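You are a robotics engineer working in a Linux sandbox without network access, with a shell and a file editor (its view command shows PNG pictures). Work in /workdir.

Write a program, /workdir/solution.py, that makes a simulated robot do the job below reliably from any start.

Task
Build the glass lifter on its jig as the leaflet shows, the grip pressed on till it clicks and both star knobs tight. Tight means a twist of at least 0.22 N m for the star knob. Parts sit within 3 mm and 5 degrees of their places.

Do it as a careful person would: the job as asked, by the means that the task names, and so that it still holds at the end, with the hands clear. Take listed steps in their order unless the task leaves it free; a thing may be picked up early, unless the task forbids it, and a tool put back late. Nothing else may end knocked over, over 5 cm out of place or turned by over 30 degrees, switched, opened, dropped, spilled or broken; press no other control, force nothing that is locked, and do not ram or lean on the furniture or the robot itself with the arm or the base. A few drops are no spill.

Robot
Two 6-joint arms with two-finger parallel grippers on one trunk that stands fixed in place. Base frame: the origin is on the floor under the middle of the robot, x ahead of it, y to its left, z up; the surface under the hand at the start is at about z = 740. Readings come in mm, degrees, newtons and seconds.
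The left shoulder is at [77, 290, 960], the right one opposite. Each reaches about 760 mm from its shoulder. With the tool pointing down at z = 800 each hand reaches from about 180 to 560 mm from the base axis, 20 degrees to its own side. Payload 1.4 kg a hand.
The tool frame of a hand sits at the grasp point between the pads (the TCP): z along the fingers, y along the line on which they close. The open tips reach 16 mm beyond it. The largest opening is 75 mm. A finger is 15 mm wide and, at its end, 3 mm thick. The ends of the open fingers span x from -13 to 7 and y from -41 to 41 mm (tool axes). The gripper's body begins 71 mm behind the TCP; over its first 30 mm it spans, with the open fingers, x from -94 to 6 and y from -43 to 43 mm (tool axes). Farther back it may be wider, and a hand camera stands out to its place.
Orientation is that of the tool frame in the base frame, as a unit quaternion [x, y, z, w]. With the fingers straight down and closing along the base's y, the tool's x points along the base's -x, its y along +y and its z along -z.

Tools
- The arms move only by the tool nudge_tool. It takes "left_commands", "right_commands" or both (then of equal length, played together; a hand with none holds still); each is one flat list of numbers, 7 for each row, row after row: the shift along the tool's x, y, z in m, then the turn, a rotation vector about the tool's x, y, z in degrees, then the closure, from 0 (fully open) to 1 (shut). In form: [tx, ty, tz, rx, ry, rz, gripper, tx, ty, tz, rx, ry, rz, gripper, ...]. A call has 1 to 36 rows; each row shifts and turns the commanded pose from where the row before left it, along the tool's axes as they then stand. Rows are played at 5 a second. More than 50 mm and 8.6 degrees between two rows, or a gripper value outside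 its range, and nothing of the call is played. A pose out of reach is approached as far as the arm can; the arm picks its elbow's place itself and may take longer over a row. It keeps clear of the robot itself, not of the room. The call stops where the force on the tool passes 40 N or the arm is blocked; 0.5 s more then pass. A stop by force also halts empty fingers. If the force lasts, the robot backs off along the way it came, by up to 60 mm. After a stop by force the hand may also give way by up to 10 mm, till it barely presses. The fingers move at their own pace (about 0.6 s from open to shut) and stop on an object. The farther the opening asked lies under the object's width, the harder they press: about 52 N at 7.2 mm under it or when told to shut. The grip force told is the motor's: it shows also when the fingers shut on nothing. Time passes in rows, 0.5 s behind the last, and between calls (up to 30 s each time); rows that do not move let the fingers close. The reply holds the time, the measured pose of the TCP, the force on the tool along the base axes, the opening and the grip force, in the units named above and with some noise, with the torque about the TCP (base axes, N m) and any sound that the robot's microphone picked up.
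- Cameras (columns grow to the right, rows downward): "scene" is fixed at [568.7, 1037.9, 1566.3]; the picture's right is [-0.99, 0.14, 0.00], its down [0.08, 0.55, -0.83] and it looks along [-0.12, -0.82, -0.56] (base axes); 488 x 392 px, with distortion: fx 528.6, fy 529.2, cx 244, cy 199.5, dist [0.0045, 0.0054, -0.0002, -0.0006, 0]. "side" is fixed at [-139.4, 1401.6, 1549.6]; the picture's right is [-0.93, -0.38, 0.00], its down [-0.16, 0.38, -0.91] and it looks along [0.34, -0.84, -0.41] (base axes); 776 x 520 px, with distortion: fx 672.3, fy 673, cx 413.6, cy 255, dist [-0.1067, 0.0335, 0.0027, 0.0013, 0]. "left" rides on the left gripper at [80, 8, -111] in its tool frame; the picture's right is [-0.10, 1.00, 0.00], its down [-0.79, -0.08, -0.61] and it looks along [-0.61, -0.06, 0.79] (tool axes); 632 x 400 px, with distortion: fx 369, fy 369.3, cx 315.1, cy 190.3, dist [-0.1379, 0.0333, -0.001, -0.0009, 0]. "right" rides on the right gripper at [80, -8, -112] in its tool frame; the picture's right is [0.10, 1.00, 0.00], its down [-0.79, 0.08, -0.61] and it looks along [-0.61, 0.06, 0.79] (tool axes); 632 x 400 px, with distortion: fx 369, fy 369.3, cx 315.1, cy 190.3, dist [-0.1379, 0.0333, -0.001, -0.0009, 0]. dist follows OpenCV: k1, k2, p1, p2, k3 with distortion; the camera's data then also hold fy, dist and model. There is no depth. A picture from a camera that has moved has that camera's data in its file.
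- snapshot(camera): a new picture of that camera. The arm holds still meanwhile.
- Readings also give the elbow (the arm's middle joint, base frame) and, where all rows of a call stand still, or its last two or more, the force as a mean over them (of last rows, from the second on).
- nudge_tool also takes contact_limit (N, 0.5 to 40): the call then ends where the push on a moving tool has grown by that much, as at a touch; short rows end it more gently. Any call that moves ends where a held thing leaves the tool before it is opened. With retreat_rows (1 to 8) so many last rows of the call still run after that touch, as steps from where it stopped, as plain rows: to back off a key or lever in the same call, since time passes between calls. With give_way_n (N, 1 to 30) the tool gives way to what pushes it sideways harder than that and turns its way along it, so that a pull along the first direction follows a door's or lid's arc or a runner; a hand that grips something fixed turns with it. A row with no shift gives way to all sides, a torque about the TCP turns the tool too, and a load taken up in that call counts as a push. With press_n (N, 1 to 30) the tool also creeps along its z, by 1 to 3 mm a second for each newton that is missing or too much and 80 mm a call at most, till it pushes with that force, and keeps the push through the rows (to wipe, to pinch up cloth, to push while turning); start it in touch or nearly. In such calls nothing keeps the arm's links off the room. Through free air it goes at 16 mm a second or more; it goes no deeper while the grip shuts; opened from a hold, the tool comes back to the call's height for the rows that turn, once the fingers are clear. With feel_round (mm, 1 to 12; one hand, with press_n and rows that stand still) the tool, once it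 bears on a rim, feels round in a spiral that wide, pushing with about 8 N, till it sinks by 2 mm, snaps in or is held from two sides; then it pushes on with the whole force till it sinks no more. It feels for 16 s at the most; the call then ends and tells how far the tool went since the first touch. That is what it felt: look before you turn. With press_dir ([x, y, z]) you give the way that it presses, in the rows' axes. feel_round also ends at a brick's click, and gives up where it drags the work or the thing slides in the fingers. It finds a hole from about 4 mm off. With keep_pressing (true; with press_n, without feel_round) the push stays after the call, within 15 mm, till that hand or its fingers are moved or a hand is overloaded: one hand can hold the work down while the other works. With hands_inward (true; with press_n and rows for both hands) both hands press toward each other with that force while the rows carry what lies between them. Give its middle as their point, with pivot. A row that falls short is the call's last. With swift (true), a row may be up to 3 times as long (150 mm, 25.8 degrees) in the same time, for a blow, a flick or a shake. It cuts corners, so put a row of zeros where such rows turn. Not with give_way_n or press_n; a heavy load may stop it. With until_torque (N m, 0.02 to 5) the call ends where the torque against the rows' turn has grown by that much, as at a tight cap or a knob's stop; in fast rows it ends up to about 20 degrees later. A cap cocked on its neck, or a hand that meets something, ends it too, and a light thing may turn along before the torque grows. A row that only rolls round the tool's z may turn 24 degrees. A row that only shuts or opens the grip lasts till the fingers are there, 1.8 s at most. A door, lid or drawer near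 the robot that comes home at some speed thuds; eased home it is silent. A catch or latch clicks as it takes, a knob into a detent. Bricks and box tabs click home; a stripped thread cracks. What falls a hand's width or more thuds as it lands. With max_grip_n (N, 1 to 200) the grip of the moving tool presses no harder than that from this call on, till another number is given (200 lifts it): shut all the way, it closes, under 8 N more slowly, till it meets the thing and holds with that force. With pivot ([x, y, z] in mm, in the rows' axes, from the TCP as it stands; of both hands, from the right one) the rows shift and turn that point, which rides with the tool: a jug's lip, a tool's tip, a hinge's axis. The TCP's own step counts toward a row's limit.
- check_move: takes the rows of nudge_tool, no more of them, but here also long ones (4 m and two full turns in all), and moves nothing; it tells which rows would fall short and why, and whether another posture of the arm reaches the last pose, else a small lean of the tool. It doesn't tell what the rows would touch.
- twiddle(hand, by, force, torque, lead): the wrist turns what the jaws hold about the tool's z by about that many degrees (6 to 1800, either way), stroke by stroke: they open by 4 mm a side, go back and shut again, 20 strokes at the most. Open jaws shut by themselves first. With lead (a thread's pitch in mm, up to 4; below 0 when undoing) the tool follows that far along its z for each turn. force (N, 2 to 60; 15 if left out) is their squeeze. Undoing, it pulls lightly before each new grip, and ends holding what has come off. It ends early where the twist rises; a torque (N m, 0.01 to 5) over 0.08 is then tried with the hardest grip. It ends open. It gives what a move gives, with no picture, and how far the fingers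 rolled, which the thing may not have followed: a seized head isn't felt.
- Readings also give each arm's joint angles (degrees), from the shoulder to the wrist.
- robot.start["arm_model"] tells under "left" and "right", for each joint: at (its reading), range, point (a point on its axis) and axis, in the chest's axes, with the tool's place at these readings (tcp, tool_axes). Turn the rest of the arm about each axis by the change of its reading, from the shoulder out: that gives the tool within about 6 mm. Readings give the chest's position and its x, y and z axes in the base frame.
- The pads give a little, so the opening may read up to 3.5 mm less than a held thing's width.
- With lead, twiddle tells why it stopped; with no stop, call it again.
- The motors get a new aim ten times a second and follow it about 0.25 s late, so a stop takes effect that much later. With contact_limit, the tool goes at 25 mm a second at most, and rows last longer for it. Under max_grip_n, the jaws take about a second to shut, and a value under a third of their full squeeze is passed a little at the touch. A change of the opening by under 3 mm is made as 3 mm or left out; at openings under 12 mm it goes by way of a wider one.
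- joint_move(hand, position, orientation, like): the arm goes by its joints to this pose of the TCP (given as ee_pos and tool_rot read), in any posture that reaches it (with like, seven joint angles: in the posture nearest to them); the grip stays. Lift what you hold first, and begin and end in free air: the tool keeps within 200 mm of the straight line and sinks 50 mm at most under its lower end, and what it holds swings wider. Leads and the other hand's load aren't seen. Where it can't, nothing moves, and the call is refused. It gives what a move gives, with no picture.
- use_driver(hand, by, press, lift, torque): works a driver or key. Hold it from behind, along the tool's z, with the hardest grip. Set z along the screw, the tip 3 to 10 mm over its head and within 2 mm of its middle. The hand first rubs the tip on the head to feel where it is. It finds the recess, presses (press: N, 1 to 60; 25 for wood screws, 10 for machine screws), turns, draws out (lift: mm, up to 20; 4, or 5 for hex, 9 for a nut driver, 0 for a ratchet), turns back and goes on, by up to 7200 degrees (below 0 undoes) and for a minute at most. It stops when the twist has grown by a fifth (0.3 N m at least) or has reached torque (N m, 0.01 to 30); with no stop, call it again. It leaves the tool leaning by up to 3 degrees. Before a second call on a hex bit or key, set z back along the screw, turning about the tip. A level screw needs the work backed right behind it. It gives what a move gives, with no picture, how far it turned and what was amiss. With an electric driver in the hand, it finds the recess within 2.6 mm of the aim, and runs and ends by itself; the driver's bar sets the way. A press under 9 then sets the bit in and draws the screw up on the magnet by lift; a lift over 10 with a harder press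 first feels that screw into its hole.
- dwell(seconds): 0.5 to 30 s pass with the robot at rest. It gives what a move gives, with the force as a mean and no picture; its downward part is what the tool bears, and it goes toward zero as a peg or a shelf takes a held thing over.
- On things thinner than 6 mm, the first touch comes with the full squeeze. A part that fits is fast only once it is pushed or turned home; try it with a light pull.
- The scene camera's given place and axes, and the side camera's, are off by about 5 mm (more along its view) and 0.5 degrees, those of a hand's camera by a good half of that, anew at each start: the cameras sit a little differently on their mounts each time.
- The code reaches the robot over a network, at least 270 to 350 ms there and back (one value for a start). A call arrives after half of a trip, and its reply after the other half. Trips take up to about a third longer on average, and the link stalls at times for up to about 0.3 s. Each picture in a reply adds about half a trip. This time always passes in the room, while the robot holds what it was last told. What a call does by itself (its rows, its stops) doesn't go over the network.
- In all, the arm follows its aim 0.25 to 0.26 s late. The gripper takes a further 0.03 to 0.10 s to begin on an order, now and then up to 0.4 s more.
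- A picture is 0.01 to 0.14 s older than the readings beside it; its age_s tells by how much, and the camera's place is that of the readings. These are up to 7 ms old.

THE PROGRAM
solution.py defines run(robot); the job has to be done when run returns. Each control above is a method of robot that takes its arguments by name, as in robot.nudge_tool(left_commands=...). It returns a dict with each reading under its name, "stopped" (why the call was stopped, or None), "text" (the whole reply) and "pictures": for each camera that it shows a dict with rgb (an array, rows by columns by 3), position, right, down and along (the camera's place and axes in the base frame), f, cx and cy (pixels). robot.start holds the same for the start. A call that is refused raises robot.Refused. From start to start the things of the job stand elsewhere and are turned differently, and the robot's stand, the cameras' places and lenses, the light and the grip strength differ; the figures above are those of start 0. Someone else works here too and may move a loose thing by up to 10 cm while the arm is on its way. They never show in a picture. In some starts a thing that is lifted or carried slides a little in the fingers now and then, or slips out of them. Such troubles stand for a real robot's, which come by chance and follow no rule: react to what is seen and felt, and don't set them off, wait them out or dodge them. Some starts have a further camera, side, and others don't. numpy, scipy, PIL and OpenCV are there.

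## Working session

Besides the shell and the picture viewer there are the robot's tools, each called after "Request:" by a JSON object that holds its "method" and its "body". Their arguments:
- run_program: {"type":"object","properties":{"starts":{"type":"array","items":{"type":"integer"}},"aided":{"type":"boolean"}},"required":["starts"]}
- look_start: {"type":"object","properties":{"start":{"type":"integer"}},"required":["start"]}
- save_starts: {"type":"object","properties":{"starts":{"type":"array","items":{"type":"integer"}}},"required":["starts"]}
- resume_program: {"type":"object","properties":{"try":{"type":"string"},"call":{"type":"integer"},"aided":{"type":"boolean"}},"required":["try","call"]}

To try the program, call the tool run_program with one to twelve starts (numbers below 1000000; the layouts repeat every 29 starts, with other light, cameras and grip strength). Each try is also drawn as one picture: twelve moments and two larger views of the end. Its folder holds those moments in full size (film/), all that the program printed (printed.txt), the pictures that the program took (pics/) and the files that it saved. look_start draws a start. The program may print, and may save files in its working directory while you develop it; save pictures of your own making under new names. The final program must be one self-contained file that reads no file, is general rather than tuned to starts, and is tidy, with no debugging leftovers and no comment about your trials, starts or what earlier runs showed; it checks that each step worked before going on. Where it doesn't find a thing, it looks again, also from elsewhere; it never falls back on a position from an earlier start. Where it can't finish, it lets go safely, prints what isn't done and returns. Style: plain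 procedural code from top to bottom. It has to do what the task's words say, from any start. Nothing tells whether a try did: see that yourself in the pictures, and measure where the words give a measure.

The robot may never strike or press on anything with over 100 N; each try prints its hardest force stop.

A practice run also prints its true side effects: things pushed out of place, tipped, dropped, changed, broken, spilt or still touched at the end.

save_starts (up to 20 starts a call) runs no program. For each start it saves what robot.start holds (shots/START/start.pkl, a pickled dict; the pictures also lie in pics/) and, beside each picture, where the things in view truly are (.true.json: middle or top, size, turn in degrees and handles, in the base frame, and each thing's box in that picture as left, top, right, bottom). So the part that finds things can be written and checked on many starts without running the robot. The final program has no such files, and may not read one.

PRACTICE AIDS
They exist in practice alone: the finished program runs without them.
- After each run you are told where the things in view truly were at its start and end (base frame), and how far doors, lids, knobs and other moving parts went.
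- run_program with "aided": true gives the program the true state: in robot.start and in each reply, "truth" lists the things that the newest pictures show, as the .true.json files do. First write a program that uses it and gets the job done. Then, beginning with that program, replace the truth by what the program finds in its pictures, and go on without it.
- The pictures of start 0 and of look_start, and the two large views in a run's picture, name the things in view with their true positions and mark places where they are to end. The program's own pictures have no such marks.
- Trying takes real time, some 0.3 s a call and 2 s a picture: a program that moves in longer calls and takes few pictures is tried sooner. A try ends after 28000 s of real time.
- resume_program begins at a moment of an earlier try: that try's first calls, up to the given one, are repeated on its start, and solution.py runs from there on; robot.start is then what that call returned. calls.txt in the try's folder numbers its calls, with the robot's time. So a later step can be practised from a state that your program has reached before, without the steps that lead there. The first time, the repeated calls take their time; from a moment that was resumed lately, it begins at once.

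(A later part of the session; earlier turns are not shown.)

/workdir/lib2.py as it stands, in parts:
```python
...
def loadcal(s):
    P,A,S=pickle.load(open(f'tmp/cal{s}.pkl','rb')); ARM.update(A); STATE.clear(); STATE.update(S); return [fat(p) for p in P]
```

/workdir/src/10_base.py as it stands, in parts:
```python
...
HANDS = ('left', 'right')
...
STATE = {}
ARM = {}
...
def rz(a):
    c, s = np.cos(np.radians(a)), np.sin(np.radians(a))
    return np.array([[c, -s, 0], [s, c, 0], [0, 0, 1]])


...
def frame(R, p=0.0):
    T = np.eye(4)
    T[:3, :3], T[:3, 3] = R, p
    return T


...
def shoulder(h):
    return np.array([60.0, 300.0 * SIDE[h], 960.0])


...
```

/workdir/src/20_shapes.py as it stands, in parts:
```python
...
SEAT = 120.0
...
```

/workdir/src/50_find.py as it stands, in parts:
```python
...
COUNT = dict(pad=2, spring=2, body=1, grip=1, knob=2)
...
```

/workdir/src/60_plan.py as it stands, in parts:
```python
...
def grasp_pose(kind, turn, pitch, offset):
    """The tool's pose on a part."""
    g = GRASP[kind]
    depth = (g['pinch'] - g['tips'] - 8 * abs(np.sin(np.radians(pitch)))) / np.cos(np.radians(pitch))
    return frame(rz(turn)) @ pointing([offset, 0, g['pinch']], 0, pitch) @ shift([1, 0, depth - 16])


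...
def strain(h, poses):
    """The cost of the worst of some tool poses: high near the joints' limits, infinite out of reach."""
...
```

```bash
cd /workdir && cat src/70_look.py src/80_handle.py src/90_run.py; echo ------; cat m_a.py; echo -----; cat m_b.py; echo ----; cat lib2.py
```

```text
# ------------------------------------------------------------------ looking around

PARK = {h: pointing([240, 490 * SIDE[h], 950], 40 * SIDE[h]) for h in HANDS}
# place of the tool, its yaw and its pitch
SURVEY = dict(left=[((360, 270, 960), 85, 0), ((370, 430, 955), -90, 0), ((400, 260, 980), 5, 10),
                    ((370, 150, 955), -90, 0), ((400, 90, 950), -25, 12), ((380, 200, 950), -50, 0)],
              right=[((340, -380, 960), -85, 0), ((360, -510, 955), 72, 0), ((400, -360, 980), -10, 10),
                     ((370, -230, 955), 90, 0), ((400, -170, 950), 25, 12), ((380, -280, 950), 50, 0)])


def travel(h, goal, width=None):
    """Takes a hand to a pose by a clear way; the other hand makes room first."""
    arm = ARM[h]
    if goal is not PARK[h]:
        park(OTHER[h])
    arm['parked'] = goal is PARK[h]
    width = arm['asked'] if width is None else width
    return follow(h, route(h, goal, width), 16 if arm['held'] else 28, width)


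def park(h):
    if not ARM[h]['parked']:
        travel(h, PARK[h])


def first_look():
    """Looks over the table with both hands, high above everything on it."""
    pictures = [develop(h, STATE['robot'].start['pictures'][h]) for h in HANDS]
    for h in HANDS:
        follow(h, [joints_for(h, PARK[h], 8)], 28)
    for h in HANDS:
        for view in SURVEY[h]:
            follow(h, [joints_for(h, pointing(*view), 8)], 28, OPEN if view is SURVEY[h][-1] else 0.0)
            pictures.append(snapshot(h))
        follow(h, [joints_for(h, PARK[h], 8)], 28, 0.0)
        fit_mount(h, [p for p in pictures if p['hand'] == h])
        ARM[h].update(parked=True, lens=pictures[-2])
    return pictures


def shown_from(p, camera, places):
    X = apply(inv(camera), places)
    return in_view(p, X, project(p, X), p['mask']) * np.clip((640 - np.linalg.norm(X, axis=1)) / 240, 0, 1)


def look_around(places, wanted, views):
    """Yields pictures, each from where a hand's camera shows most of the wanted places not shown before."""
    places, options = np.c_[places, np.full(len(places), TABLE)], []
    for h, bearing, reach, turn, pitch in itertools.product(HANDS, range(-60, 61, 15), (260, 340, 420),
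                                                            range(-105, 106, 35), (0, 15)):
        T = pointing(shoulder(h) + rz(bearing) @ [reach, 0, -35], bearing + turn, pitch)
        if strain(h, [T]) < 3 and abs(T[1, 3]) < 560 and clearance(apply(T, hand_points(h, 0))) > 20:
            options.append((h, T, shown_from(ARM[h]['lens'], T @ ARM[h]['mount'], places)))
    for _ in range(views):
        h, T, shown = options.pop(int(np.argmax([option[2] @ wanted for option in options])))
        wanted = wanted * (1 - 0.85 * shown)
        travel(h, T, 0.0)
        yield snapshot(h)


def is_known(m, but=None):
    return any(t is not but and t['kind'] == m['kind'] and apart(t['pose'], m['pose']) < 18 for t in STATE['things'])


def on_jig(T):
    x, y, _ = np.abs(apply(inv(STATE['jig']), T[:3, 3]))
    return x < 195 and y < 60


def spot(p, thing, near, radius):
    """The best match of a loose part in a picture, on the table or on the jig, or None."""
    found = [m for floor in (TABLE, JIG_TOP) for m in find(p, thing['kind'], near, radius, floor)
             if on_jig(m['pose']) == (floor == JIG_TOP) and evidence(m) > 0.3 and not is_known(m, thing)]
    return max(found, key=evidence, default=None)


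def search(thing, likely):
    """Finds a part that is not where it was, looking first around some likely places."""
    places = GRID[5::10, 5::10].reshape(-1, 2)
    off = np.linalg.norm(places[:, None] - np.array(likely)[None, :, :2], axis=2).min(1)
    inside = (STATE['room'][5::10, 5::10].ravel() <= TABLE) & (places[:, 0] < 800) & (np.abs(places[:, 1] + 100) < 620)
    for p in look_around(places, inside * (0.004 + np.exp(-(off / 110) ** 4)), 12):
        m = spot(p, thing, None, 0.0)
        show('search', p, m)  #D
        if m is not None:
            thing['pose'] = m['pose']
            return
    raise Failed('a %s cannot be found' % thing['kind'])


def survey():
    """Finds the jig and the parts, calibrates the arms and maps the room."""
    pictures = first_look()
    if not find_jig(pictures):
        raise Failed('the jig cannot be found')
    missing = []
    for kind, count in COUNT.items():
        found = take_stock(pictures, kind)[:count]
        STATE['things'] += found
        missing += [dict(kind=kind)] * (count - len(found))
    map_room(pictures)
    unseen = GRID[(STATE['bare'] == 0) & (GRID[..., 0] > STATE['jig'][0, 3] - 180)][::200]
    for thing in map(dict, missing):
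        search(thing, unseen)
        STATE['things'].append(thing)


# ------------------------------------------------------------------ taking and setting down

# heights above a part's place on the jig: clear of what stands there, and just before the close fit begins
APPROACH = dict(pad=(30, 11), spring=(56, 27), body=(56, 24), grip=(32, 12), knob=(28, 5))


def nearest_turn(kind, T, like):
    """Of a part's equivalent poses, the one that is turned most like another pose."""
    turn = yaw_of(inv(T) @ like)
    return T @ frame(rz(turn - wrap(turn, SYMMETRY[kind]) if SYMMETRY[kind] else turn))


def neighbours(p, thing):
    """The other parts and their poses in a picture, for what they hide."""
    camera = inv(camera_pose(p))
    return [(camera @ other['pose'], SHAPE[other['kind']]) for other in STATE['things']
            if other is not thing and apart(other['pose'], thing['pose']) < 280]


def recheck(p, thing):
    """Fits a loose part where it should lie, or else nearby. Gives the match or None."""
    kind = thing['kind']
    level = (2.0, 0.8) if lean_of(thing['pose']) < 2.5 else (3.0, 3.0)
    m = match_part(p, kind, thing['pose'], level, 9, TURNS.get(kind, ()), None, neighbours(p, thing))
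    if m['score'] < 0.62 or m['count'] < 25:
        log('recheck failed', kind, m['score'], m['count'])  #D
        show('recheck', p, m)  #D
        m = spot(p, thing, thing['pose'][:3, 3], 130)
    return m


def look_at(h, thing, likely):
    """Brings a loose part's pose up to date. False if the hand had to leave to find it."""
    p = snapshot(h)
    m = recheck(p, thing)
    show('look_' + thing['kind'], p, m)  #D
    if m is None:
        search(thing, [likely[:3, 3]])
        return False
    thing['pose'] = nearest_turn(thing['kind'], m['pose'], likely)
    log(h, 'look', thing['kind'], untwist(inv(likely) @ thing['pose']), m['score'], m['count'])  #D
    return True


def take(h, thing, grasp):
    """Picks a part up. False if it lay elsewhere or did not come along; its pose is then up to date."""
    arm, kind = ARM[h], thing['kind']
    g = GRASP[kind]
    goal, planned = thing['pose'] @ grasp, thing['pose']
    low = max(24, TOP[kind] - g['tips'] + 8)
    for back in (low + 40, low):
        if back > low:
            travel(h, backed_off(goal, back), g['width'] + GAP)
        else:
            go_straight(h, backed_off(goal, back), 10)
        if not look_at(h, thing, planned):
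            return False
        grip_on = thing['pose'] @ frame(rz(yaw_of(inv(thing['pose']) @ planned))) if len(g['turns']) > 4 else thing['pose']
        goal = grip_on @ grasp
        if apart(goal, planned @ grasp) > 12 or abs(yaw_of(inv(planned) @ grip_on)) > 8 or straight(h, goal) is None:
            return False
    go_straight(h, goal, 5)
    settle(h, goal, [0, 0, 10], (1.0, 1.0, 2.0, 2.0), 5)
    before = tool_pose(h)
    width = set_fingers(h, 0.0, 7, max_grip_n=g['squeeze'])
    log(h, 'closed', width, 'error', untwist(inv(goal) @ before), 'after', untwist(inv(goal) @ tool_pose(h)))  #D
    if abs(width - g['width'] + 1) > 4.5:
        let_go(h, g['width'] + GAP, backed_off(goal, low + 40))
        return False
    in_hand = inv(before) @ thing['pose']
    in_hand[1, 3] -= apply(in_hand, [*grasp[:2, 3], g['pinch']])[1]
    arm.update({'held': thing, 'in hand': in_hand, 'weight': WEIGHT_OF[kind], 'trail': [before[:3, 3]]})
    go_straight(h, raised(tool_pose(h), 28), 6)
    return check_hold(h, snapshot(h))


def rake(thing):
    """Draws a part that lies too far away nearer, with shut fingers, and finds where it came to lie."""
    cost, h, R, pull, length = plan_rake(thing)
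    log('rake', thing['kind'], cost, h, pull, length)  #D
    if h is None:
        raise Failed('a %s lies out of reach' % thing['kind'])
    planned = thing['pose']
    travel(h, raised(rake_pose(thing, R, pull), 35), 0.0)
    if not look_at(h, thing, planned):
        return
    start = rake_pose(thing, R, pull)
    end = shift((length + 8) * pull) @ start
    if apart(thing['pose'], planned) > 15 or any(joints_for(h, T, 3) is None for T in (start, end)):
        return
    go_straight(h, raised(start, 14), 6)
    go_straight(h, start, 3)
    settle(h, start, [0, 0, 16], (2.0, 1.2, 4.0, 4.0), 4)
    go_straight(h, end, 6)
    show('raked', snapshot(h))  #D
    go_straight(h, shift(35 * UP - 8 * pull) @ end, 6)
    thing['pose'] = shift(length * pull) @ thing['pose']
    look_at(h, thing, thing['pose'])


def let_go(h, width, away):
    """Opens the fingers and leaves straight."""
    ARM[h].update(held=None, weight=0.0)
    play(h, [neutral(h, ARM[h]['q'])] * 5, [width] * 5, max_grip_n=200)
    for share in (1, 0.7, 0.4):
        goal = between(tool_pose(h), away, share)
        if straight(h, goal) is not None:
            return go_straight(h, goal, 7)


def fit_held(h, p):
    """Fits the held part in the hand's own picture. It can slide along the pads and swing between them."""
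    arm = ARM[h]
    kind, in_hand = arm['held']['kind'], arm['in hand']
    shape, expected = SHAPE[kind], inv(arm['mount']) @ in_hand
    loose = np.diag(np.square([4, 1, 4, 2, 6, 3]))
    to_part = adjoint(inv(in_hand) @ shift([0, 0, 10]))
    prior = np.linalg.inv(to_part @ loose @ to_part.T)
    if kind == 'spring':
        ray = np.r_[unit(inv(expected)[:3, 3]), 0, 0, 0]
        prior += 30 * np.outer(ray, ray) + np.diag([0, 0, 0, 1, 1, 1e4])
    m = fit(p, expected, shape, prior, None, (9, 5, 3, 2.5))
    for swing in (0, -8, 8, -16, 16):
        if m['score'] > 0.75:
            break
        start = inv(arm['mount']) @ frame(ry(swing), [0, 0, 10]) @ shift([0, 0, -10]) @ in_hand
        start = slide(p, start, shape, 36, 3)[0]
        if kind == 'knob':
            start = spin(p, start, shape, TURNS[kind])
        m = max(m, fit(p, start, shape, prior, None, (9, 5, 3, 2.5)), key=lambda tried: tried['score'])
    return m


def check_hold(h, p):
    """Measures how the part sits in the hand. If it is gone, finds it again and gives False."""
    arm = ARM[h]
    thing = arm['held']
    arm['trail'].append(tool_pose(h)[:3, 3])
    if arm['width'] > GRASP[thing['kind']]['width'] - 6.5:
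        m = fit_held(h, p)
        log(h, 'held', thing['kind'], arm['width'], untwist(arm['mount'] @ m['T'] @ inv(arm['in hand'])), m['score'], m['count'])  #D
        STATE['last held'] = m  #D
        show('held', p, m)  #D
        if m['score'] > 0.5:
            arm['in hand'] = arm['mount'] @ m['T']
        return True
    say('lost', thing['kind'], arm['width'])  #D
    trail = arm['trail']
    let_go(h, arm['width'] + 10, raised(tool_pose(h), 30))
    search(thing, np.linspace(trail[-2], trail[-1], 8))
    return False


def assembly():
    """The jig and what is mounted on it, as one shape in the jig's frame."""
    parts = [moved(t['mounted'], SHAPE[t['kind']]) for t in STATE['things'] if 'mounted' in t]
    return join(SHAPE['jig'], *parts)


def locate_jig(h, p):
    """The jig's pose as this hand sees it from here."""
    arm = ARM[h]
    camera = camera_pose(p)
    blockers = [(inv(arm['mount']) @ arm['in hand'], SHAPE[arm['held']['kind']])] if arm['held'] else []
    m = fit(p, inv(camera) @ STATE['jig'], assembly(), [3, 3, 1.5, 0.5, 0.5, 0.7], None, (12, 6, 3, 2.5), None, blockers)
    log(h, 'jig', untwist(inv(STATE['jig']) @ camera @ m['T']), m['score'], m['count'])  #D
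    show('jig', p, m, STATE.get('last held') if arm['held'] else None)  #D
    return camera @ m['T'] if m['score'] > 0.5 and m['count'] > 40 else STATE['jig']


def best_turn(h, goal, clear):
    """The turn of the held part, among those that fit its place, at which the hand sets it down most easily."""
    arm = ARM[h]
    thing = arm['held']
    g = GRASP[thing['kind']]
    turns = [frame(rz(a)) for a in (g['turns'] if thing['kind'] != 'pad' else (0,))]
    poses = [goal @ turn @ inv(arm['in hand']) for turn in turns]
    costs = [pose_cost(h, T, raised(T, clear), g['width'] + 10, [thing]) for T in poses]
    log(h, 'best turn', min(costs))  #D
    return turns[int(np.argmin(costs))]


def push(h, force, rows=4):
    """Bears on what the tool touches with a force in N, given in the world's axes."""
    arm = ARM[h]
    aim = neutral(h, arm['q']) + give(h, arm['q'], np.asarray(force, float))
    return play(h, [arm['aim'] + s * (aim - arm['aim']) for s in np.minimum(np.arange(1, rows + 3) / rows, 1)])


def bring(h, place):
    """Brings the held part to just above a place on the jig. Gives the tool's pose for that place, or None."""
    arm = ARM[h]
    thing = arm['held']
    clear, entry = APPROACH[thing['kind']]
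    place = place @ best_turn(h, STATE['jig'] @ place, clear)
    goal = STATE['jig'] @ place @ inv(arm['in hand'])
    travel(h, raised(goal, clear))
    for height in (entry + 3, entry, None):
        p = snapshot(h)
        if not check_hold(h, p):
            return None
        goal, last = locate_jig(h, p) @ place @ inv(arm['in hand']), goal
        log(h, 'bring', height, 'goal moved', untwist(inv(last) @ goal))  #D
        if height == entry + 3:
            go_straight(h, raised(goal, clear), 4)
            go_straight(h, raised(goal, height), 5)
        elif height:
            settle(h, raised(goal, height), arm['in hand'][:3, 3], (0.4, 2.5, 1.0, 0.8))
    log(h, 'ready', error_of(h, raised(goal, entry), arm['in hand'][:3, 3]))  #D
    return goal


def begin(robot):
    """Sets up the state from the first readings."""
    STATE.clear()
    STATE.update(robot=robot, sightings=[], things=[])
    for h in HANDS:
        raw = robot.start['pictures'][h]
        tool = frame(Rotation.from_quat(robot.start[h + '_tool_rot']).as_matrix(), robot.start[h + '_ee_pos'])
        axes = Rotation.from_matrix(np.array([raw['right'], raw['down'], raw['along']]).T).as_matrix()
        mount = inv(tool) @ frame(axes, raw['position'])
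        ARM[h] = {'errors': ARM_MEAN, 'mount': mount, 'stated mount': mount, 'asked': OPEN, 'weight': 0.0,
                  'drag': np.array([BIAS - FRICTION, BIAS + FRICTION]), 'breakaway': np.array([BREAKAWAY] * 2),
                  'held': None, 'parked': False}
    note(robot.start)
    for h in HANDS:
        anchor(h)


------
def put(h,place):
    arm=ARM[h]; thing=arm['held']; kind=thing['kind']; g=GRASP[kind]
    goal=bring(h,place)
    if goal is None: return False
    pt=arm['in hand'][:3,3]
    go_straight(h,goal,2.5); log('down',error_of(h,goal,pt))
    for f in (4,8):
        push(h,[0,0,-f]); log('push',f,error_of(h,goal,pt),STATE['reply'][h+'_force'],'aim-q',arm['aim']-arm['q'],'tau',torques(h))
    push(h,[0,0,0],2)
    thing['pose']=tool_pose(h)@arm['in hand']
    let_go(h,g['width']+10,raised(goal,TOP[kind]+15 if kind!='spring' else 60))
    p=snapshot(h); J=locate_jig(h,p)
    m=match_part(p,kind,thing['pose'],(3,2),5,(),None,neighbours(p,thing)); show('placed',p,m)
    M=inv(J)@m['pose']; thing['mounted']=frame(rz(yaw_of(M)),[*M[:2,3],place[2,3] if kind!='body' else M[2,3]]); thing['pose']=STATE['jig']@thing['mounted']
    say(kind,'placed',untwist(inv(place)@nearest_turn(kind,M,place)),m['score'])
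    return True
def seat(kind,e):
    z=dict(pad=0,spring=6,body=8,grip=48,knob=42)[kind]
    return frame(rz(90-90*e),[0 if kind in('body','grip') else e*SEAT,0,z])
def run(robot):
    robot=Logged(robot); begin(robot)
    try:
        survey(); checkpoint('survey')
        for kind in ('pad','spring','body'):
            loose=sorted([t for t in STATE['things'] if t['kind']==kind],key=lambda t:-t['pose'][1,3])
            for t,e in zip(loose,(1,-1)):
                for attempt in range(4):
                    c,h,g,stop=plan_move(t,STATE['jig']@seat(kind,e)); log('plan',kind,c,h,stop is not None)
                    if take(h,t,g) and put(h,seat(kind,e)): break
            checkpoint(kind)
    except Exception: say(traceback.format_exc()[-700:])
    robot.save()
-----
def run(robot):
    robot=Logged(robot); begin(robot)
    try:
        survey(); checkpoint('survey')
        for t in STATE['things']:
            d=lambda:min(np.linalg.norm(t['pose'][:2,3]-shoulder(h)[:2]) for h in HANDS)
            if d()>578:
                a=t['pose']; d0=d(); rake(t); say(t['kind'],round(d0),round(d()),a[:2,3].round(),t['pose'][:2,3].round(),round(yaw_of(a)),round(yaw_of(t['pose'])))
    except Exception: say(traceback.format_exc()[-700:])
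    robot.save()
----
exec(open('lib.py').read())
from truth import truth
import os
LOGF.append(open('tmp/log.txt','w'))
def load(s,run='009'):
    P,A=pickle.load(open(f'runs/{run}_start{s}/survey.pkl','rb')); ARM.update(A); STATE.clear(); STATE.update(sightings=[])
    return [fat(p) for p in P]
NAME=dict(pad='suction pad',spring='coil spring',body='lifter body',grip='handle grip',knob='star knob')
def tparts(s,kind):
    out=[]
    for t in truth(s%29):
        if t['name']==NAME[kind]:
            c=np.array(t['centre'][:2]); 
            if kind=='pad': c=c-6.5*rz(t['yaw'])[:2,0]
            out.append((c,t['yaw']))
    return out
def loadcal(s):
    P,A,S=pickle.load(open(f'tmp/cal{s}.pkl','rb')); ARM.update(A); STATE.clear(); STATE.update(S); return [fat(p) for p in P]
```

```bash
cd /workdir && cat t25.py; echo ----; cat t16.py; echo ----; cat truth.py lib.py mv.py; ls tmp/*.pkl; ls runs | tail -30; ls shots
```

```text
exec(open('lib2.py').read())
for s in (0,3,7,14,16,17,18):
    P=loadcal(s)
    for h in HANDS: ARM[h]['held']=None
    for t in STATE['things']:
        d=min(np.linalg.norm(t['pose'][:2,3]-shoulder(h)[:2]) for h in HANDS)
        if d>540 and t['kind']!='pad':
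            t0=time.time(); take=min(hold_costs(h,t,t['pose'],True).min() for h in HANDS); c,h,R,pull,L=plan_rake(t)
            print(s,t['kind'],round(d),'take',round(take,1),'rake',round(c,1),h,pull,L,h and joints_for(h,rake_pose(t,R,pull)).round(),h and round(180-lean_of(frame(R))),round(time.time()-t0,1))
----
exec(open('lib2.py').read())
def seat(kind,e):
    z=dict(pad=0,spring=6,body=10,grip=48,knob=42)[kind]
    return STATE['jig']@frame(rz(90-90*e),[0 if kind in('body','grip') else e*SEAT,0,z])
for s in map(int,sys.argv[1:]):
    P=loadcal(s); map_room(P); o=[]; t0=time.time()
    for kind in COUNT:
        loose=sorted([t for t in STATE['things'] if t['kind']==kind],key=lambda t:-t['pose'][1,3])
        for t,e in zip(loose,(1,-1)):
            c,h,g,stop=plan_move(t,seat(kind,e))
            o.append('%s %.1f %s%s'%(kind[:2],c,'' if h is None else '%s p%d o%d'%(h[0],round(180-lean_of(g)),g[0,3] if kind in('body','grip') else 0),'' if stop is None else ' via(%d,%d)'%tuple(stop[:2,3])))
            t['pose']=seat(kind,e)
    print(s,*o,'%.0fs'%(time.time()-t0),sep=' | ')
----
import json,glob,numpy as np
def truth(s):
    out=[]
    for f in glob.glob(f'/workdir/shots/{s}/pics/*.true.json'):
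        for t in json.load(open(f))['things']:
            if not any(o['name']==t['name'] and np.hypot(*(np.array(o['centre'])-t['centre'])[:2])<5 for o in out): out.append(t)
    return sorted(out,key=lambda t:t['name'])
import glob as _g
for _f in sorted(_g.glob('/workdir/src/*.py'))+['/workdir/dev.py']: exec(compile(open(_f).read(),_f,'exec'))
import sys; sys.path.insert(0,'/workdir')
from mont import mont
from plot import plot,grid
import sys,glob
from mont import mont
run=sys.argv[1]; fs=[f for n in sys.argv[4:] for f in sorted(glob.glob(f'runs/{run}/v{n}*.jpg'))]
mont(fs,int(sys.argv[2]),False,scale=float(sys.argv[3]),gain=1.25)
tmp/cal0.pkl
tmp/cal1.pkl
tmp/cal12.pkl
tmp/cal14.pkl
tmp/cal16.pkl
tmp/cal17.pkl
tmp/cal18.pkl
tmp/cal2.pkl
tmp/cal3.pkl
tmp/cal6.pkl
tmp/cal7.pkl
tmp/cal9.pkl
tmp/jigobs.pkl
tmp/mounts.pkl
tmp/mounts2.pkl
tmp/rec.pkl
tmp/views.pkl
008_start18
008_start2
008_start9
009_start0
009_start1
009_start12
009_start14
009_start16
009_start17
009_start18
009_start2
009_start3
009_start6
009_start7
009_start9
010_start1
010_start9
011_start1
011_start9
012_start1
012_start9
013_start9
014_start9
015_start9
016_start9
017_start9
018_start9
019_start9
020_start0
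020_start16
0
1
10
11
12
13
14
15
16
17
18
19
2
3
4
5
6
7
8
9
```

```bash
cd /workdir && cat > t27.py <<'E'
exec(open('lib2.py').read())
def seat(kind,e):
    z=dict(pad=0,spring=6,body=7,grip=47,knob=36)[kind]
    return frame(rz(90-90*e),[0 if kind in('body','grip') else e*SEAT,0,z])
for s in (0,1,2,3,6,7,9,12,14,16,17,18):
    P=loadcal(s)
    for h in HANDS: ARM[h]['held']=None
    for kind in COUNT:
        for t,e in zip([t for t in STATE['things'] if t['kind']==kind],(1,-1)):
            t['pose']=STATE['jig']@seat(kind,e); t['e']=e
    for t in STATE['things']:
        if t['kind']!='knob': continue
        o=[]
        for h in HANDS:
          for pitch in (0,8,16,23,29,-8,-16,-23):
            yaws=np.arange(-180,540,6)
            c=np.array([strain(h,[frame(np.eye(3),t['pose'][:3,3])@grasp_pose('knob',y,pitch,0)]) for y in yaws[:60]]); c=np.r_[c,c]
            ok=c<2.6; best=0;n=0
            for k in ok:
                n=n+1 if k else 0; best=max(best,n)
            if best>3: o.append('%s%d:%d'%(h[0],pitch,6*(best-1)))
        print(s,t['e'],t['pose'][:2,3].round(),[round(np.linalg.norm(t['pose'][:2,3]-shoulder(h)[:2])) for h in HANDS],*o)
E
python t27.py
```

```text
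0 1 [506.  82.] [497, 588] l0:54 l8:222 l16:210 l23:192 l29:186 l-8:42 l-16:36 l-23:30 r29:72
0 -1 [ 503. -158.] [637, 465] r0:228 r8:222 r16:216 r23:204 r29:204 r-8:72 r-16:54 r-23:42
1 1 [405.  93.] [402, 523] l0:228 l8:222 l16:216 l23:204 l29:204 l-8:234 l-16:96 l-23:72 r0:18 r16:168 r23:168 r29:168 r-8:18 r-16:24 r-23:24
1 -1 [ 409. -147.] [567, 381] l23:72 l29:108 r0:228 r8:228 r16:216 r23:204 r29:204 r-8:240 r-16:240 r-23:78
2 1 [404. -66.] [502, 416] l0:48 l8:222 l16:204 l23:186 l29:180 l-8:36 l-16:30 l-23:36 r0:228 r8:222 r16:216 r23:204 r29:204 r-8:234 r-16:84 r-23:66
2 -1 [ 401. -306.] [696, 342] r0:234 r8:222 r16:216 r23:204 r29:198 r-8:240 r-16:246 r-23:252
3 1 [506. 142.] [474, 628] l0:228 l8:222 l16:216 l23:210 l29:198 l-8:60 l-16:42 l-23:42
3 -1 [508. -98.] [599, 492] l29:42 r0:66 r8:222 r16:216 r23:204 r29:192 r-8:42 r-16:36 r-23:30
6 1 [459.  -4.] [502, 497] l0:48 l8:222 l16:204 l23:192 l29:180 l-8:42 l-16:36 l-23:30 r0:54 r8:222 r16:210 r23:192 r29:180 r-8:42 r-16:36 r-23:30
6 -1 [ 462. -244.] [677, 406] r0:228 r8:222 r16:216 r23:204 r29:204 r-8:240 r-16:90 r-23:66
7 1 [557.  52.] [555, 609] l23:102 l29:126
7 -1 [ 562. -188.] [700, 514] r0:30 r8:78 r16:186 r23:180 r29:168 r-8:24 r-16:30 r-23:24
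9 1 [402.  45.] [427, 486] l0:228 l8:222 l16:216 l23:210 l29:198 l-8:234 l-16:78 l-23:60 r0:84 r8:222 r16:216 r23:204 r29:198 r-8:48 r-16:42 r-23:36
9 -1 [ 406. -195.] [604, 362] l29:30 r0:228 r8:222 r16:216 r23:204 r29:198 r-8:240 r-16:240 r-23:102
12 1 [453.  33.] [475, 515] l0:228 l8:216 l16:216 l23:204 l29:198 l-8:54 l-16:48 l-23:42 r0:30 r8:72 r16:192 r23:180 r29:174 r-8:24 r-16:30 r-23:24
12 -1 [ 451. -207.] [640, 402] r0:228 r8:222 r16:216 r23:210 r29:198 r-8:234 r-16:108 r-23:72
14 1 [501.  -1.] [534, 533] l16:114 l23:144 l29:150 l-16:18 l-23:18 r16:126 r23:150 r29:150 r-16:18 r-23:24
14 -1 [ 504. -241.] [700, 448] r0:228 r8:222 r16:216 r23:210 r29:198 r-8:96 r-16:60 r-23:48
16 1 [482.  43.] [494, 544] l0:60 l8:222 l16:216 l23:204 l29:192 l-8:42 l-16:36 l-23:36 r16:66 r23:126 r29:138 r-23:18
16 -1 [ 484. -197.] [654, 437] r0:228 r8:222 r16:216 r23:210 r29:198 r-8:234 r-16:78 r-23:60
17 1 [505. 147.] [471, 631] l0:228 l8:222 l16:216 l23:210 l29:204 l-8:66 l-16:48 l-23:42
17 -1 [510. -93.] [597, 495] l29:48 r0:60 r8:222 r16:216 r23:192 r29:192 r-8:36 r-16:36 r-23:30
18 1 [501.   3.] [532, 536] l16:126 l23:150 l29:150 l-16:18 l-23:18 r16:114 r23:144 r29:150
18 -1 [ 509. -237.] [699, 453] r0:228 r8:222 r16:216 r23:204 r29:204 r-8:84 r-16:60 r-23:48
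```

```bash
cd /workdir && ls runs/018_start9 | head -30; ls runs/019_start9 | head; grep -v "follow miss\|pulse" runs/018_start9/log.txt | cut -c1-260 | head -60
```

```text
calls.pkl
calls.txt
cp_s0.pkl
cp_s1.pkl
cp_s10.pkl
cp_s11.pkl
cp_s12.pkl
cp_s13.pkl
cp_s14.pkl
cp_s15.pkl
cp_s16.pkl
cp_s17.pkl
cp_s18.pkl
cp_s19.pkl
cp_s2.pkl
cp_s20.pkl
cp_s21.pkl
cp_s22.pkl
cp_s23.pkl
cp_s24.pkl
cp_s25.pkl
cp_s3.pkl
cp_s4.pkl
cp_s5.pkl
cp_s6.pkl
cp_s7.pkl
cp_s8.pkl
cp_s9.pkl
film
film.png
calls.pkl
calls.txt
film
film.png
kept.pkl
log.txt
pics
printed.txt
solution.py
v001_jig.jpg
  1    0.0 right jig [ 2.08  0.58 -0.19 -0.42  0.31  0.31] 0.86 301
  1    0.0 ## [ 404.94 -191.95  794.53] [ 13.48  37.61   3.32 -39.19   2.19 -15.5 ]
  6  669.0 right jig [ 0.29 -0.61  0.89 -0.26 -0.22 -0.24] 0.73 226
  6  669.0 ## 0 err [-0.19  1.48 -0.99 -0.02] 40.8 0.03 [1.0, -0.6, -0.9] knob [-121.     0.9   40.8] -13.9 0.88 None
  6  669.0 checkpoint s0
 11  684.5 right jig [ 1.07 -0.93  1.24 -0.04 -0.24 -0.14] 0.74 226
 11  684.5 ## 1 err [-2.55  1.84 -1.03 -0.19] 41.0 0.05 [1.8, -0.3, 0.1] knob [-120.6    1.2   39.8] -13.1 0.9 None
 11  684.5 checkpoint s1
 16  700.0 right jig [ 1.15 -0.55  0.97  0.02 -0.21 -0.07] 0.73 224
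 16  700.0 ## 2 err [ 0.72 -0.84  1.27 -0.68] 41.3 0.04 [1.4, -0.4, 0.4] knob [-120.4    0.9   39.5] -12.6 0.88 None
 16  700.0 checkpoint s2
 21  715.4 right jig [ 1.08 -0.95  1.29 -0.17 -0.3  -0.15] 0.74 225
 21  715.4 ## 3 err [-0.22  0.32 -0.22 -0.25] 41.0 0.04 [0.9, -0.1, 0.0] knob [-120.2    0.9   39.4] -11.7 0.92 None
 21  715.4 checkpoint s3
 26  730.8 right jig [ 1.21 -0.7   1.24 -0.16 -0.26 -0.1 ] 0.73 228
 26  730.8 ## 4 err [-0.1  -0.52  0.78  0.04] 41.3 0.06 [2.3, 0.6, -0.1] knob [-119.9    0.6   39.1] -11.4 0.92 None
 26  730.8 checkpoint s4
 31  746.2 right jig [ 1.21 -0.37  0.81 -0.16 -0.25 -0.03] 0.74 224
 31  746.2 ## 5 err [-0.14 -0.13  0.33 -0.26] 41.1 0.03 [2.3, 0.0, -0.8] knob [-119.5    0.3   38.6] -10.9 0.92 None
 31  746.2 checkpoint s5
 36  761.6 right jig [ 0.65 -0.48  1.03  0.04 -0.22 -0.16] 0.72 217
 36  761.6 ## 6 err [ 0.15 -0.4   0.11 -0.29] 41.1 0.03 [1.6, 0.2, 0.5] knob [-119.6    0.2   38.2] -10.1 0.87 None
 36  761.6 checkpoint s6
 41  777.0 right jig [ 1.22 -0.54  0.93 -0.21 -0.28 -0.08] 0.7 207
 41  777.0 ## 7 err [-0.56 -0.16  0.7  -0.28] 41.0 0.06 [1.6, 0.3, -0.2] knob [-119.2    0.1   37.9] -8.7 0.89 None
 41  777.0 checkpoint s7
 46  792.2 right jig [ 1.13 -0.67  1.13  0.04 -0.18 -0.09] 0.7 213
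 46  792.2 ## 8 err [ 0.28 -0.9   1.17 -0.51] 41.1 0.06 [1.1, -0.4, -0.4] knob [-119.1   -0.2   37.4] -7.3 0.87 None
 46  792.2 checkpoint s8
 51  807.8 right jig [ 0.74 -0.6   0.94  0.03 -0.23 -0.14] 0.74 222
 51  807.8 ## 9 err [ 0.13 -0.21  0.44 -0.25] 41.0 0.04 [1.5, 0.0, 0.3] knob [-118.7   -0.1   37. ] -6.7 0.9 None
 51  807.8 checkpoint s9
 56  823.0 right jig [ 1.06 -0.52  1.12  0.08 -0.25 -0.09] 0.74 229
 56  823.0 ## 10 err [-0.16  0.33  0.01 -0.43] 41.1 0.08 [1.2, 0.3, -0.5] knob [-118.6    0.1   36.6] -5.4 0.92 None
 56  823.0 checkpoint s10
 61  838.3 right jig [ 1.02 -0.58  1.01 -0.03 -0.18 -0.12] 0.72 221
 61  838.3 ## 11 err [-0.23  0.54 -0.03 -0.03] 40.8 0.01 [1.5, 0.4, 0.6] knob [-118.6    0.1   36.3] -5.0 0.92 None
 61  838.3 checkpoint s11
 66  853.7 right jig [ 0.89 -0.44  1.15  0.02 -0.26 -0.11] 0.72 225
 66  853.7 ## 12 err [-0.72  0.44  1.15  0.04] 40.8 0.06 [2.1, -0.3, 0.5] knob [-119.1    0.1   36.4] -4.8 0.9 None
 66  853.7 checkpoint s12
 71  868.9 right jig [ 1.25 -0.65  1.31 -0.1  -0.25 -0.06] 0.73 224
 71  868.9 ## 13 err [-0.57 -0.31  1.13 -0.16] 40.6 0.09 [1.5, -0.9, 0.0] knob [-118.5    0.2   35.6] -3.6 0.88 None
 71  868.9 checkpoint s13
 76  884.4 right jig [ 0.92 -0.37  0.73  0.01 -0.23 -0.09] 0.73 229
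 76  884.4 ## 14 err [-0.13  0.09 -0.4  -0.37] 40.6 0.04 [0.8, -0.1, 0.5] knob [-118.6   -0.1   35.3] -3.4 0.87 None
 76  884.4 checkpoint s14
 81  899.8 right jig [ 1.38 -0.58  1.18 -0.04 -0.27 -0.08] 0.74 227
 81  899.8 ## 15 err [ 0.06 -0.3   0.54 -0.26] 40.5 0.05 [0.6, 0.0, 0.3] knob [-118.6    0.    34.9] -2.3 0.9 None
 81  899.8 checkpoint s15
 86  915.2 right jig [ 1.03 -0.54  1.15 -0.14 -0.18 -0.07] 0.72 224
 86  915.2 ## 16 err [ 0.06 -0.05  1.2  -0.35] 40.5 0.05 [-0.1, 0.6, 0.3] knob [-118.7    0.1   34.8] -1.4 0.86 None
 86  915.2 checkpoint s16
 91  930.6 right jig [ 1.34 -0.39  0.91 -0.19 -0.24 -0.05] 0.74 229
 91  930.6 ## 17 err [-0.18 -0.11  0.57 -0.25] 40.3 0.05 [1.2, 0.1, -1.0] knob [-118.4    0.1   34.6] -0.4 0.93 None
 91  930.6 checkpoint s17
 96  945.8 right jig [ 1.12 -0.72  1.19 -0.17 -0.25 -0.11] 0.73 230
 96  945.8 ## 18 err [-0.11 -0.19  0.88 -0.44] 40.3 0.04 [0.2, 0.3, 0.2] knob [-118.4    0.    34.1] 0.2 0.86 None
 96  945.8 checkpoint s18
101  960.9 right jig [ 1.32 -0.52  1.12 -0.2  -0.27 -0.05] 0.73 228
```

```bash
cd /workdir && awk '/^def torques/{f=1} f' runs/018_start9/solution.py | tail -n +9; echo ==========; awk '/^def torques/{f=1} f' runs/019_start9/solution.py | tail -n +9; echo; cat runs/019_start9/printed.txt | cut -c1-220; echo =====;  awk '/^def torques/{f=1} f' runs/016_start9/solution.py | tail -n +9; cat runs/016_start9/printed.txt | cut -c1-220
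```

```text
def swung(T,centre,angle,sink=0.0):
    return shift(centre-sink*UP)@frame(rz(-angle))@shift(-centre)@T
def arc(h,T,centre,a0,a1,lead=0.0):
    return [joints_for(h,swung(T,centre,a,lead*(a-a0)/360),4) for a in np.linspace(a0,a1,2+int(abs(a1-a0)/5))[1:]]
def run(robot):
    robot=Logged(robot); restore(robot,'/workdir/runs/017_start9/cp_knobon.pkl')
    try:
        h='right'; arm=ARM[h]; t=arm['held']
        p=snapshot(h); J=locate_jig(h,p)
        T=tool_pose(h); c=(T@arm['in hand'])[:3,3]; rel=shift(-c)@T
        say(c,arm['q']); arm['held']=None; arm['weight']=0
        set_fingers(h,0.0,5,max_grip_n=10)
        S=102.86; a0=0
        for k in range(26):
            T=shift(c)@rel
            r=follow(h,arc(h,T,c,a0,S/2,1.5),26,relax=False)
            e=error_of(h,swung(T,c,S/2),inv(T)[:3,:3]@(c-T[:3,3])); w=arm['width']; tq=r[h+'_ft_torque']; f=r[h+'_force']
            set_fingers(h,52.0,3)
            follow(h,arc(h,T,c,S/2,-S/2),32); a0=-S/2
            p=snapshot(h); J=locate_jig(h,p); m=match_part(p,'knob',shift(c),(2,2),4,TURNS['knob']); show('knob',p,m)
            M=inv(J)@m['pose']; c=m['pose'][:3,3]
            say(k,'err',e[[0,1,2,5]],w,tq[2],f,'knob',M[:3,3].round(1),round(wrap(yaw_of(M),360/7),1),round(m['score'],2),r.get('heard'))
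            checkpoint('s%d'%k)
            if abs(e[5])>3 and M[2,3]<35: break
            set_fingers(h,0.0,6)
    except Exception: say(traceback.format_exc()[-700:])
    robot.save()
==========

def run(robot):
    robot=Logged(robot); restore(robot,'/workdir/runs/018_start9/cp_s22.pkl')
    try:
        h='right'; arm=ARM[h]
        def look():
            p=snapshot(h); J=locate_jig(h,p); m=match_part(p,'knob',J@shift([-119,0,33]),(2,2),4,TURNS['knob']); show('knob',p,m); M=inv(J)@m['pose']
            return M[:3,3].round(1),round(wrap(yaw_of(M),360/7),1)
        say(look()); set_fingers(h,0.0,6,max_grip_n=200); y0=yaw_of(tool_pose(h)); say(look(),arm['width'],arm['drag'][:,5])
        for tq in (.1,.2,.3,.3,.4,.4,.5,.5,.6,.6,.7,.7,.8,.8,1,1,1.2,1.2,1.5,1.5,1.8,1.8,2.2,2.2):
            aim=neutral(h,arm['q'])+give(h,arm['q'],np.zeros(3),[0,0,-tq])
            r=play(h,[aim]*4)
            say(tq,round(wrap(y0-yaw_of(tool_pose(h))),1),r[h+'_ft_torque'][2],r[h+'_width'],r.get('heard'),look() if tq in(.5,.8,1.2,2.2) else '')
    except Exception: say(traceback.format_exc()[-700:])
    robot.save()

(array([-118.1,    0.2,   32.7]), np.float64(13.9))
(array([-117.5,    0.1,   32.6]), np.float64(13.9)) 40.5 [-2.42  0.79]
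0.1 -0.0 0.01 40.5 None 
0.2 -0.0 0.06 40.5 None 
0.3 -0.0 0.21 40.5 None 
0.3 -0.0 0.14 40.5 None 
0.4 0.2 0.23 40.5 None 
0.4 0.3 0.23 40.5 None 
0.5 0.6 0.3 40.5 None (array([-117.6,   -0. ,   32.7]), np.float64(13.2))
0.5 0.9 0.25 40.5 None (array([-117.5,    0.1,   32.7]), np.float64(12.9))
0.6 1.4 0.38 40.5 None 
0.6 1.9 0.39 40.5 None 
0.7 2.4 0.43 40.5 None 
0.7 2.9 0.42 40.5 None 
0.8 3.6 0.56 40.5 None (array([-117.7,    0.1,   33. ]), np.float64(10.1))
0.8 4.4 0.49 40.5 None (array([-117.6,    0.1,   32.8]), np.float64(9.5))
1 5.9 0.55 40.5 None 
1 7.0 0.59 40.5 None 
1.2 9.2 0.69 40.5 None (array([-117.9,    0.5,   32.1]), np.float64(6.1))
1.2 11.0 0.73 40.5 None (array([-117.7,    0.3,   32.3]), np.float64(4.3))
1.5 14.5 0.82 40.5 None 
1.5 19.2 0.63 40.1 None 
1.8 25.1 0.73 39.8 None 
1.8 29.6 0.91 39.8 None 
2.2 35.4 1.04 39.8 None (array([-118.6,    0.3,   32.6]), np.float64(-7.0))
2.2 40.8 1.2 40.0 None (array([-118.5,    0.1,   32.5]), np.float64(-10.9))
=====

def run(robot):
    robot=Logged(robot); restore(robot,'/workdir/runs/014_start9/cp_grip.pkl')
    try:
        h='right'; arm=ARM[h]; body=[t for t in STATE['things'] if t['kind']=='body'][0]; t=[t for t in STATE['things'] if t['kind']=='grip'][0]
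        t['mounted']=body['mounted']@shift([0,0,40.4]); t['pose']=STATE['jig']@t['mounted']
        p=snapshot(h); J=locate_jig(h,p)
        B=nearest_turn('grip',J@body['mounted'],t['pose']); T=tool_pose(h)
        goal=frame(T[:3,:3],apply(B,[0,0,54.4]))@shift([0,0,-16])
        go_straight(h,raised(goal,12),4,6.0); go_straight(h,goal,2.5)
        for f in (4,8,12,16,20,25,30):
            r=push(h,[0,0,-f]); p=snapshot(h); J=locate_jig(h,p)
            say('push',f,apply(inv(J@body['mounted'])@tool_pose(h),[0,0,16]),r[h+'_force'],[k for k in r if 'sound' in k or 'heard' in k])
        push(h,[0,0,0],2); go_straight(h,raised(goal,45),6,45.0)
        p=snapshot(h); J=locate_jig(h,p)
        m=match_part(p,'grip',t['pose'],(3,2),5,(),None,neighbours(p,t)); show('placed',p,m)
        say(untwist(inv(J@body['mounted'])@m['pose']),m['score'])
        checkpoint('clicked')
        t=min([t for t in STATE['things'] if t['kind']=='knob'],key=lambda t:t['pose'][1,3]); place=shift([-SEAT,0,43])
        for attempt in range(4):
            c,h,g,stop=plan_move(t,STATE['jig']@place); say('plan',c,h,stop is not None)
            if take(h,t,g): break
        arm=ARM[h]; goal=bring(h,place); pt=arm['in hand'][:3,3]; say(arm['q'],arm['width'],arm['in hand'])
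        checkpoint('knobready')
        go_straight(h,raised(goal,-3),2.0)
        for f in (3,6):
            r=push(h,[0,0,-f]); p=snapshot(h); check_hold(h,p); J=locate_jig(h,p); say(untwist(inv(J)@tool_pose(h)@arm['in hand']),r[h+'_force'])
        checkpoint('knobon')
    except Exception: say(traceback.format_exc()[-700:])
    robot.save()
push 4 [ 1.18  0.49 55.22] [0.8, -0.5, 1.9] []
push 8 [ 1.16  0.48 55.14] [-0.6, 0.9, 5.4] []
push 12 [ 1.16  0.49 54.98] [0.8, 0.1, 11.0] []
push 16 [ 1.12  0.5  54.91] [0.3, 1.1, 14.7] []
push 20 [ 1.08  0.52 54.82] [-0.4, 0.5, 17.1] []
push 25 [ 0.95  0.68 54.22] [-0.2, -0.2, 21.4] []
push 30 [ 1.21  0.28 53.65] [-0.5, -0.4, 26.5] ['heard']
[-1.74  0.01 41.08  0.15 -0.06 -0.1 ] 0.98
plan 0.21 right False
[ 12.6   50.65 -17.04 -18.11   3.79 -15.69] 40.5 [[-0.29 -0.96  0.03 -5.13]
 [-0.96  0.29 -0.01  0.62]
 [ 0.01 -0.03 -1.   23.05]
 [ 0.    0.    0.    1.  ]]
[-120.59   -3.02   35.95   -1.27   -4.91 -166.21] [-0.2, -0.2, 1.3]
[-120.53   -2.67   36.31   -1.37   -3.98 -166.53] [-0.1, -0.7, 4.1]
```

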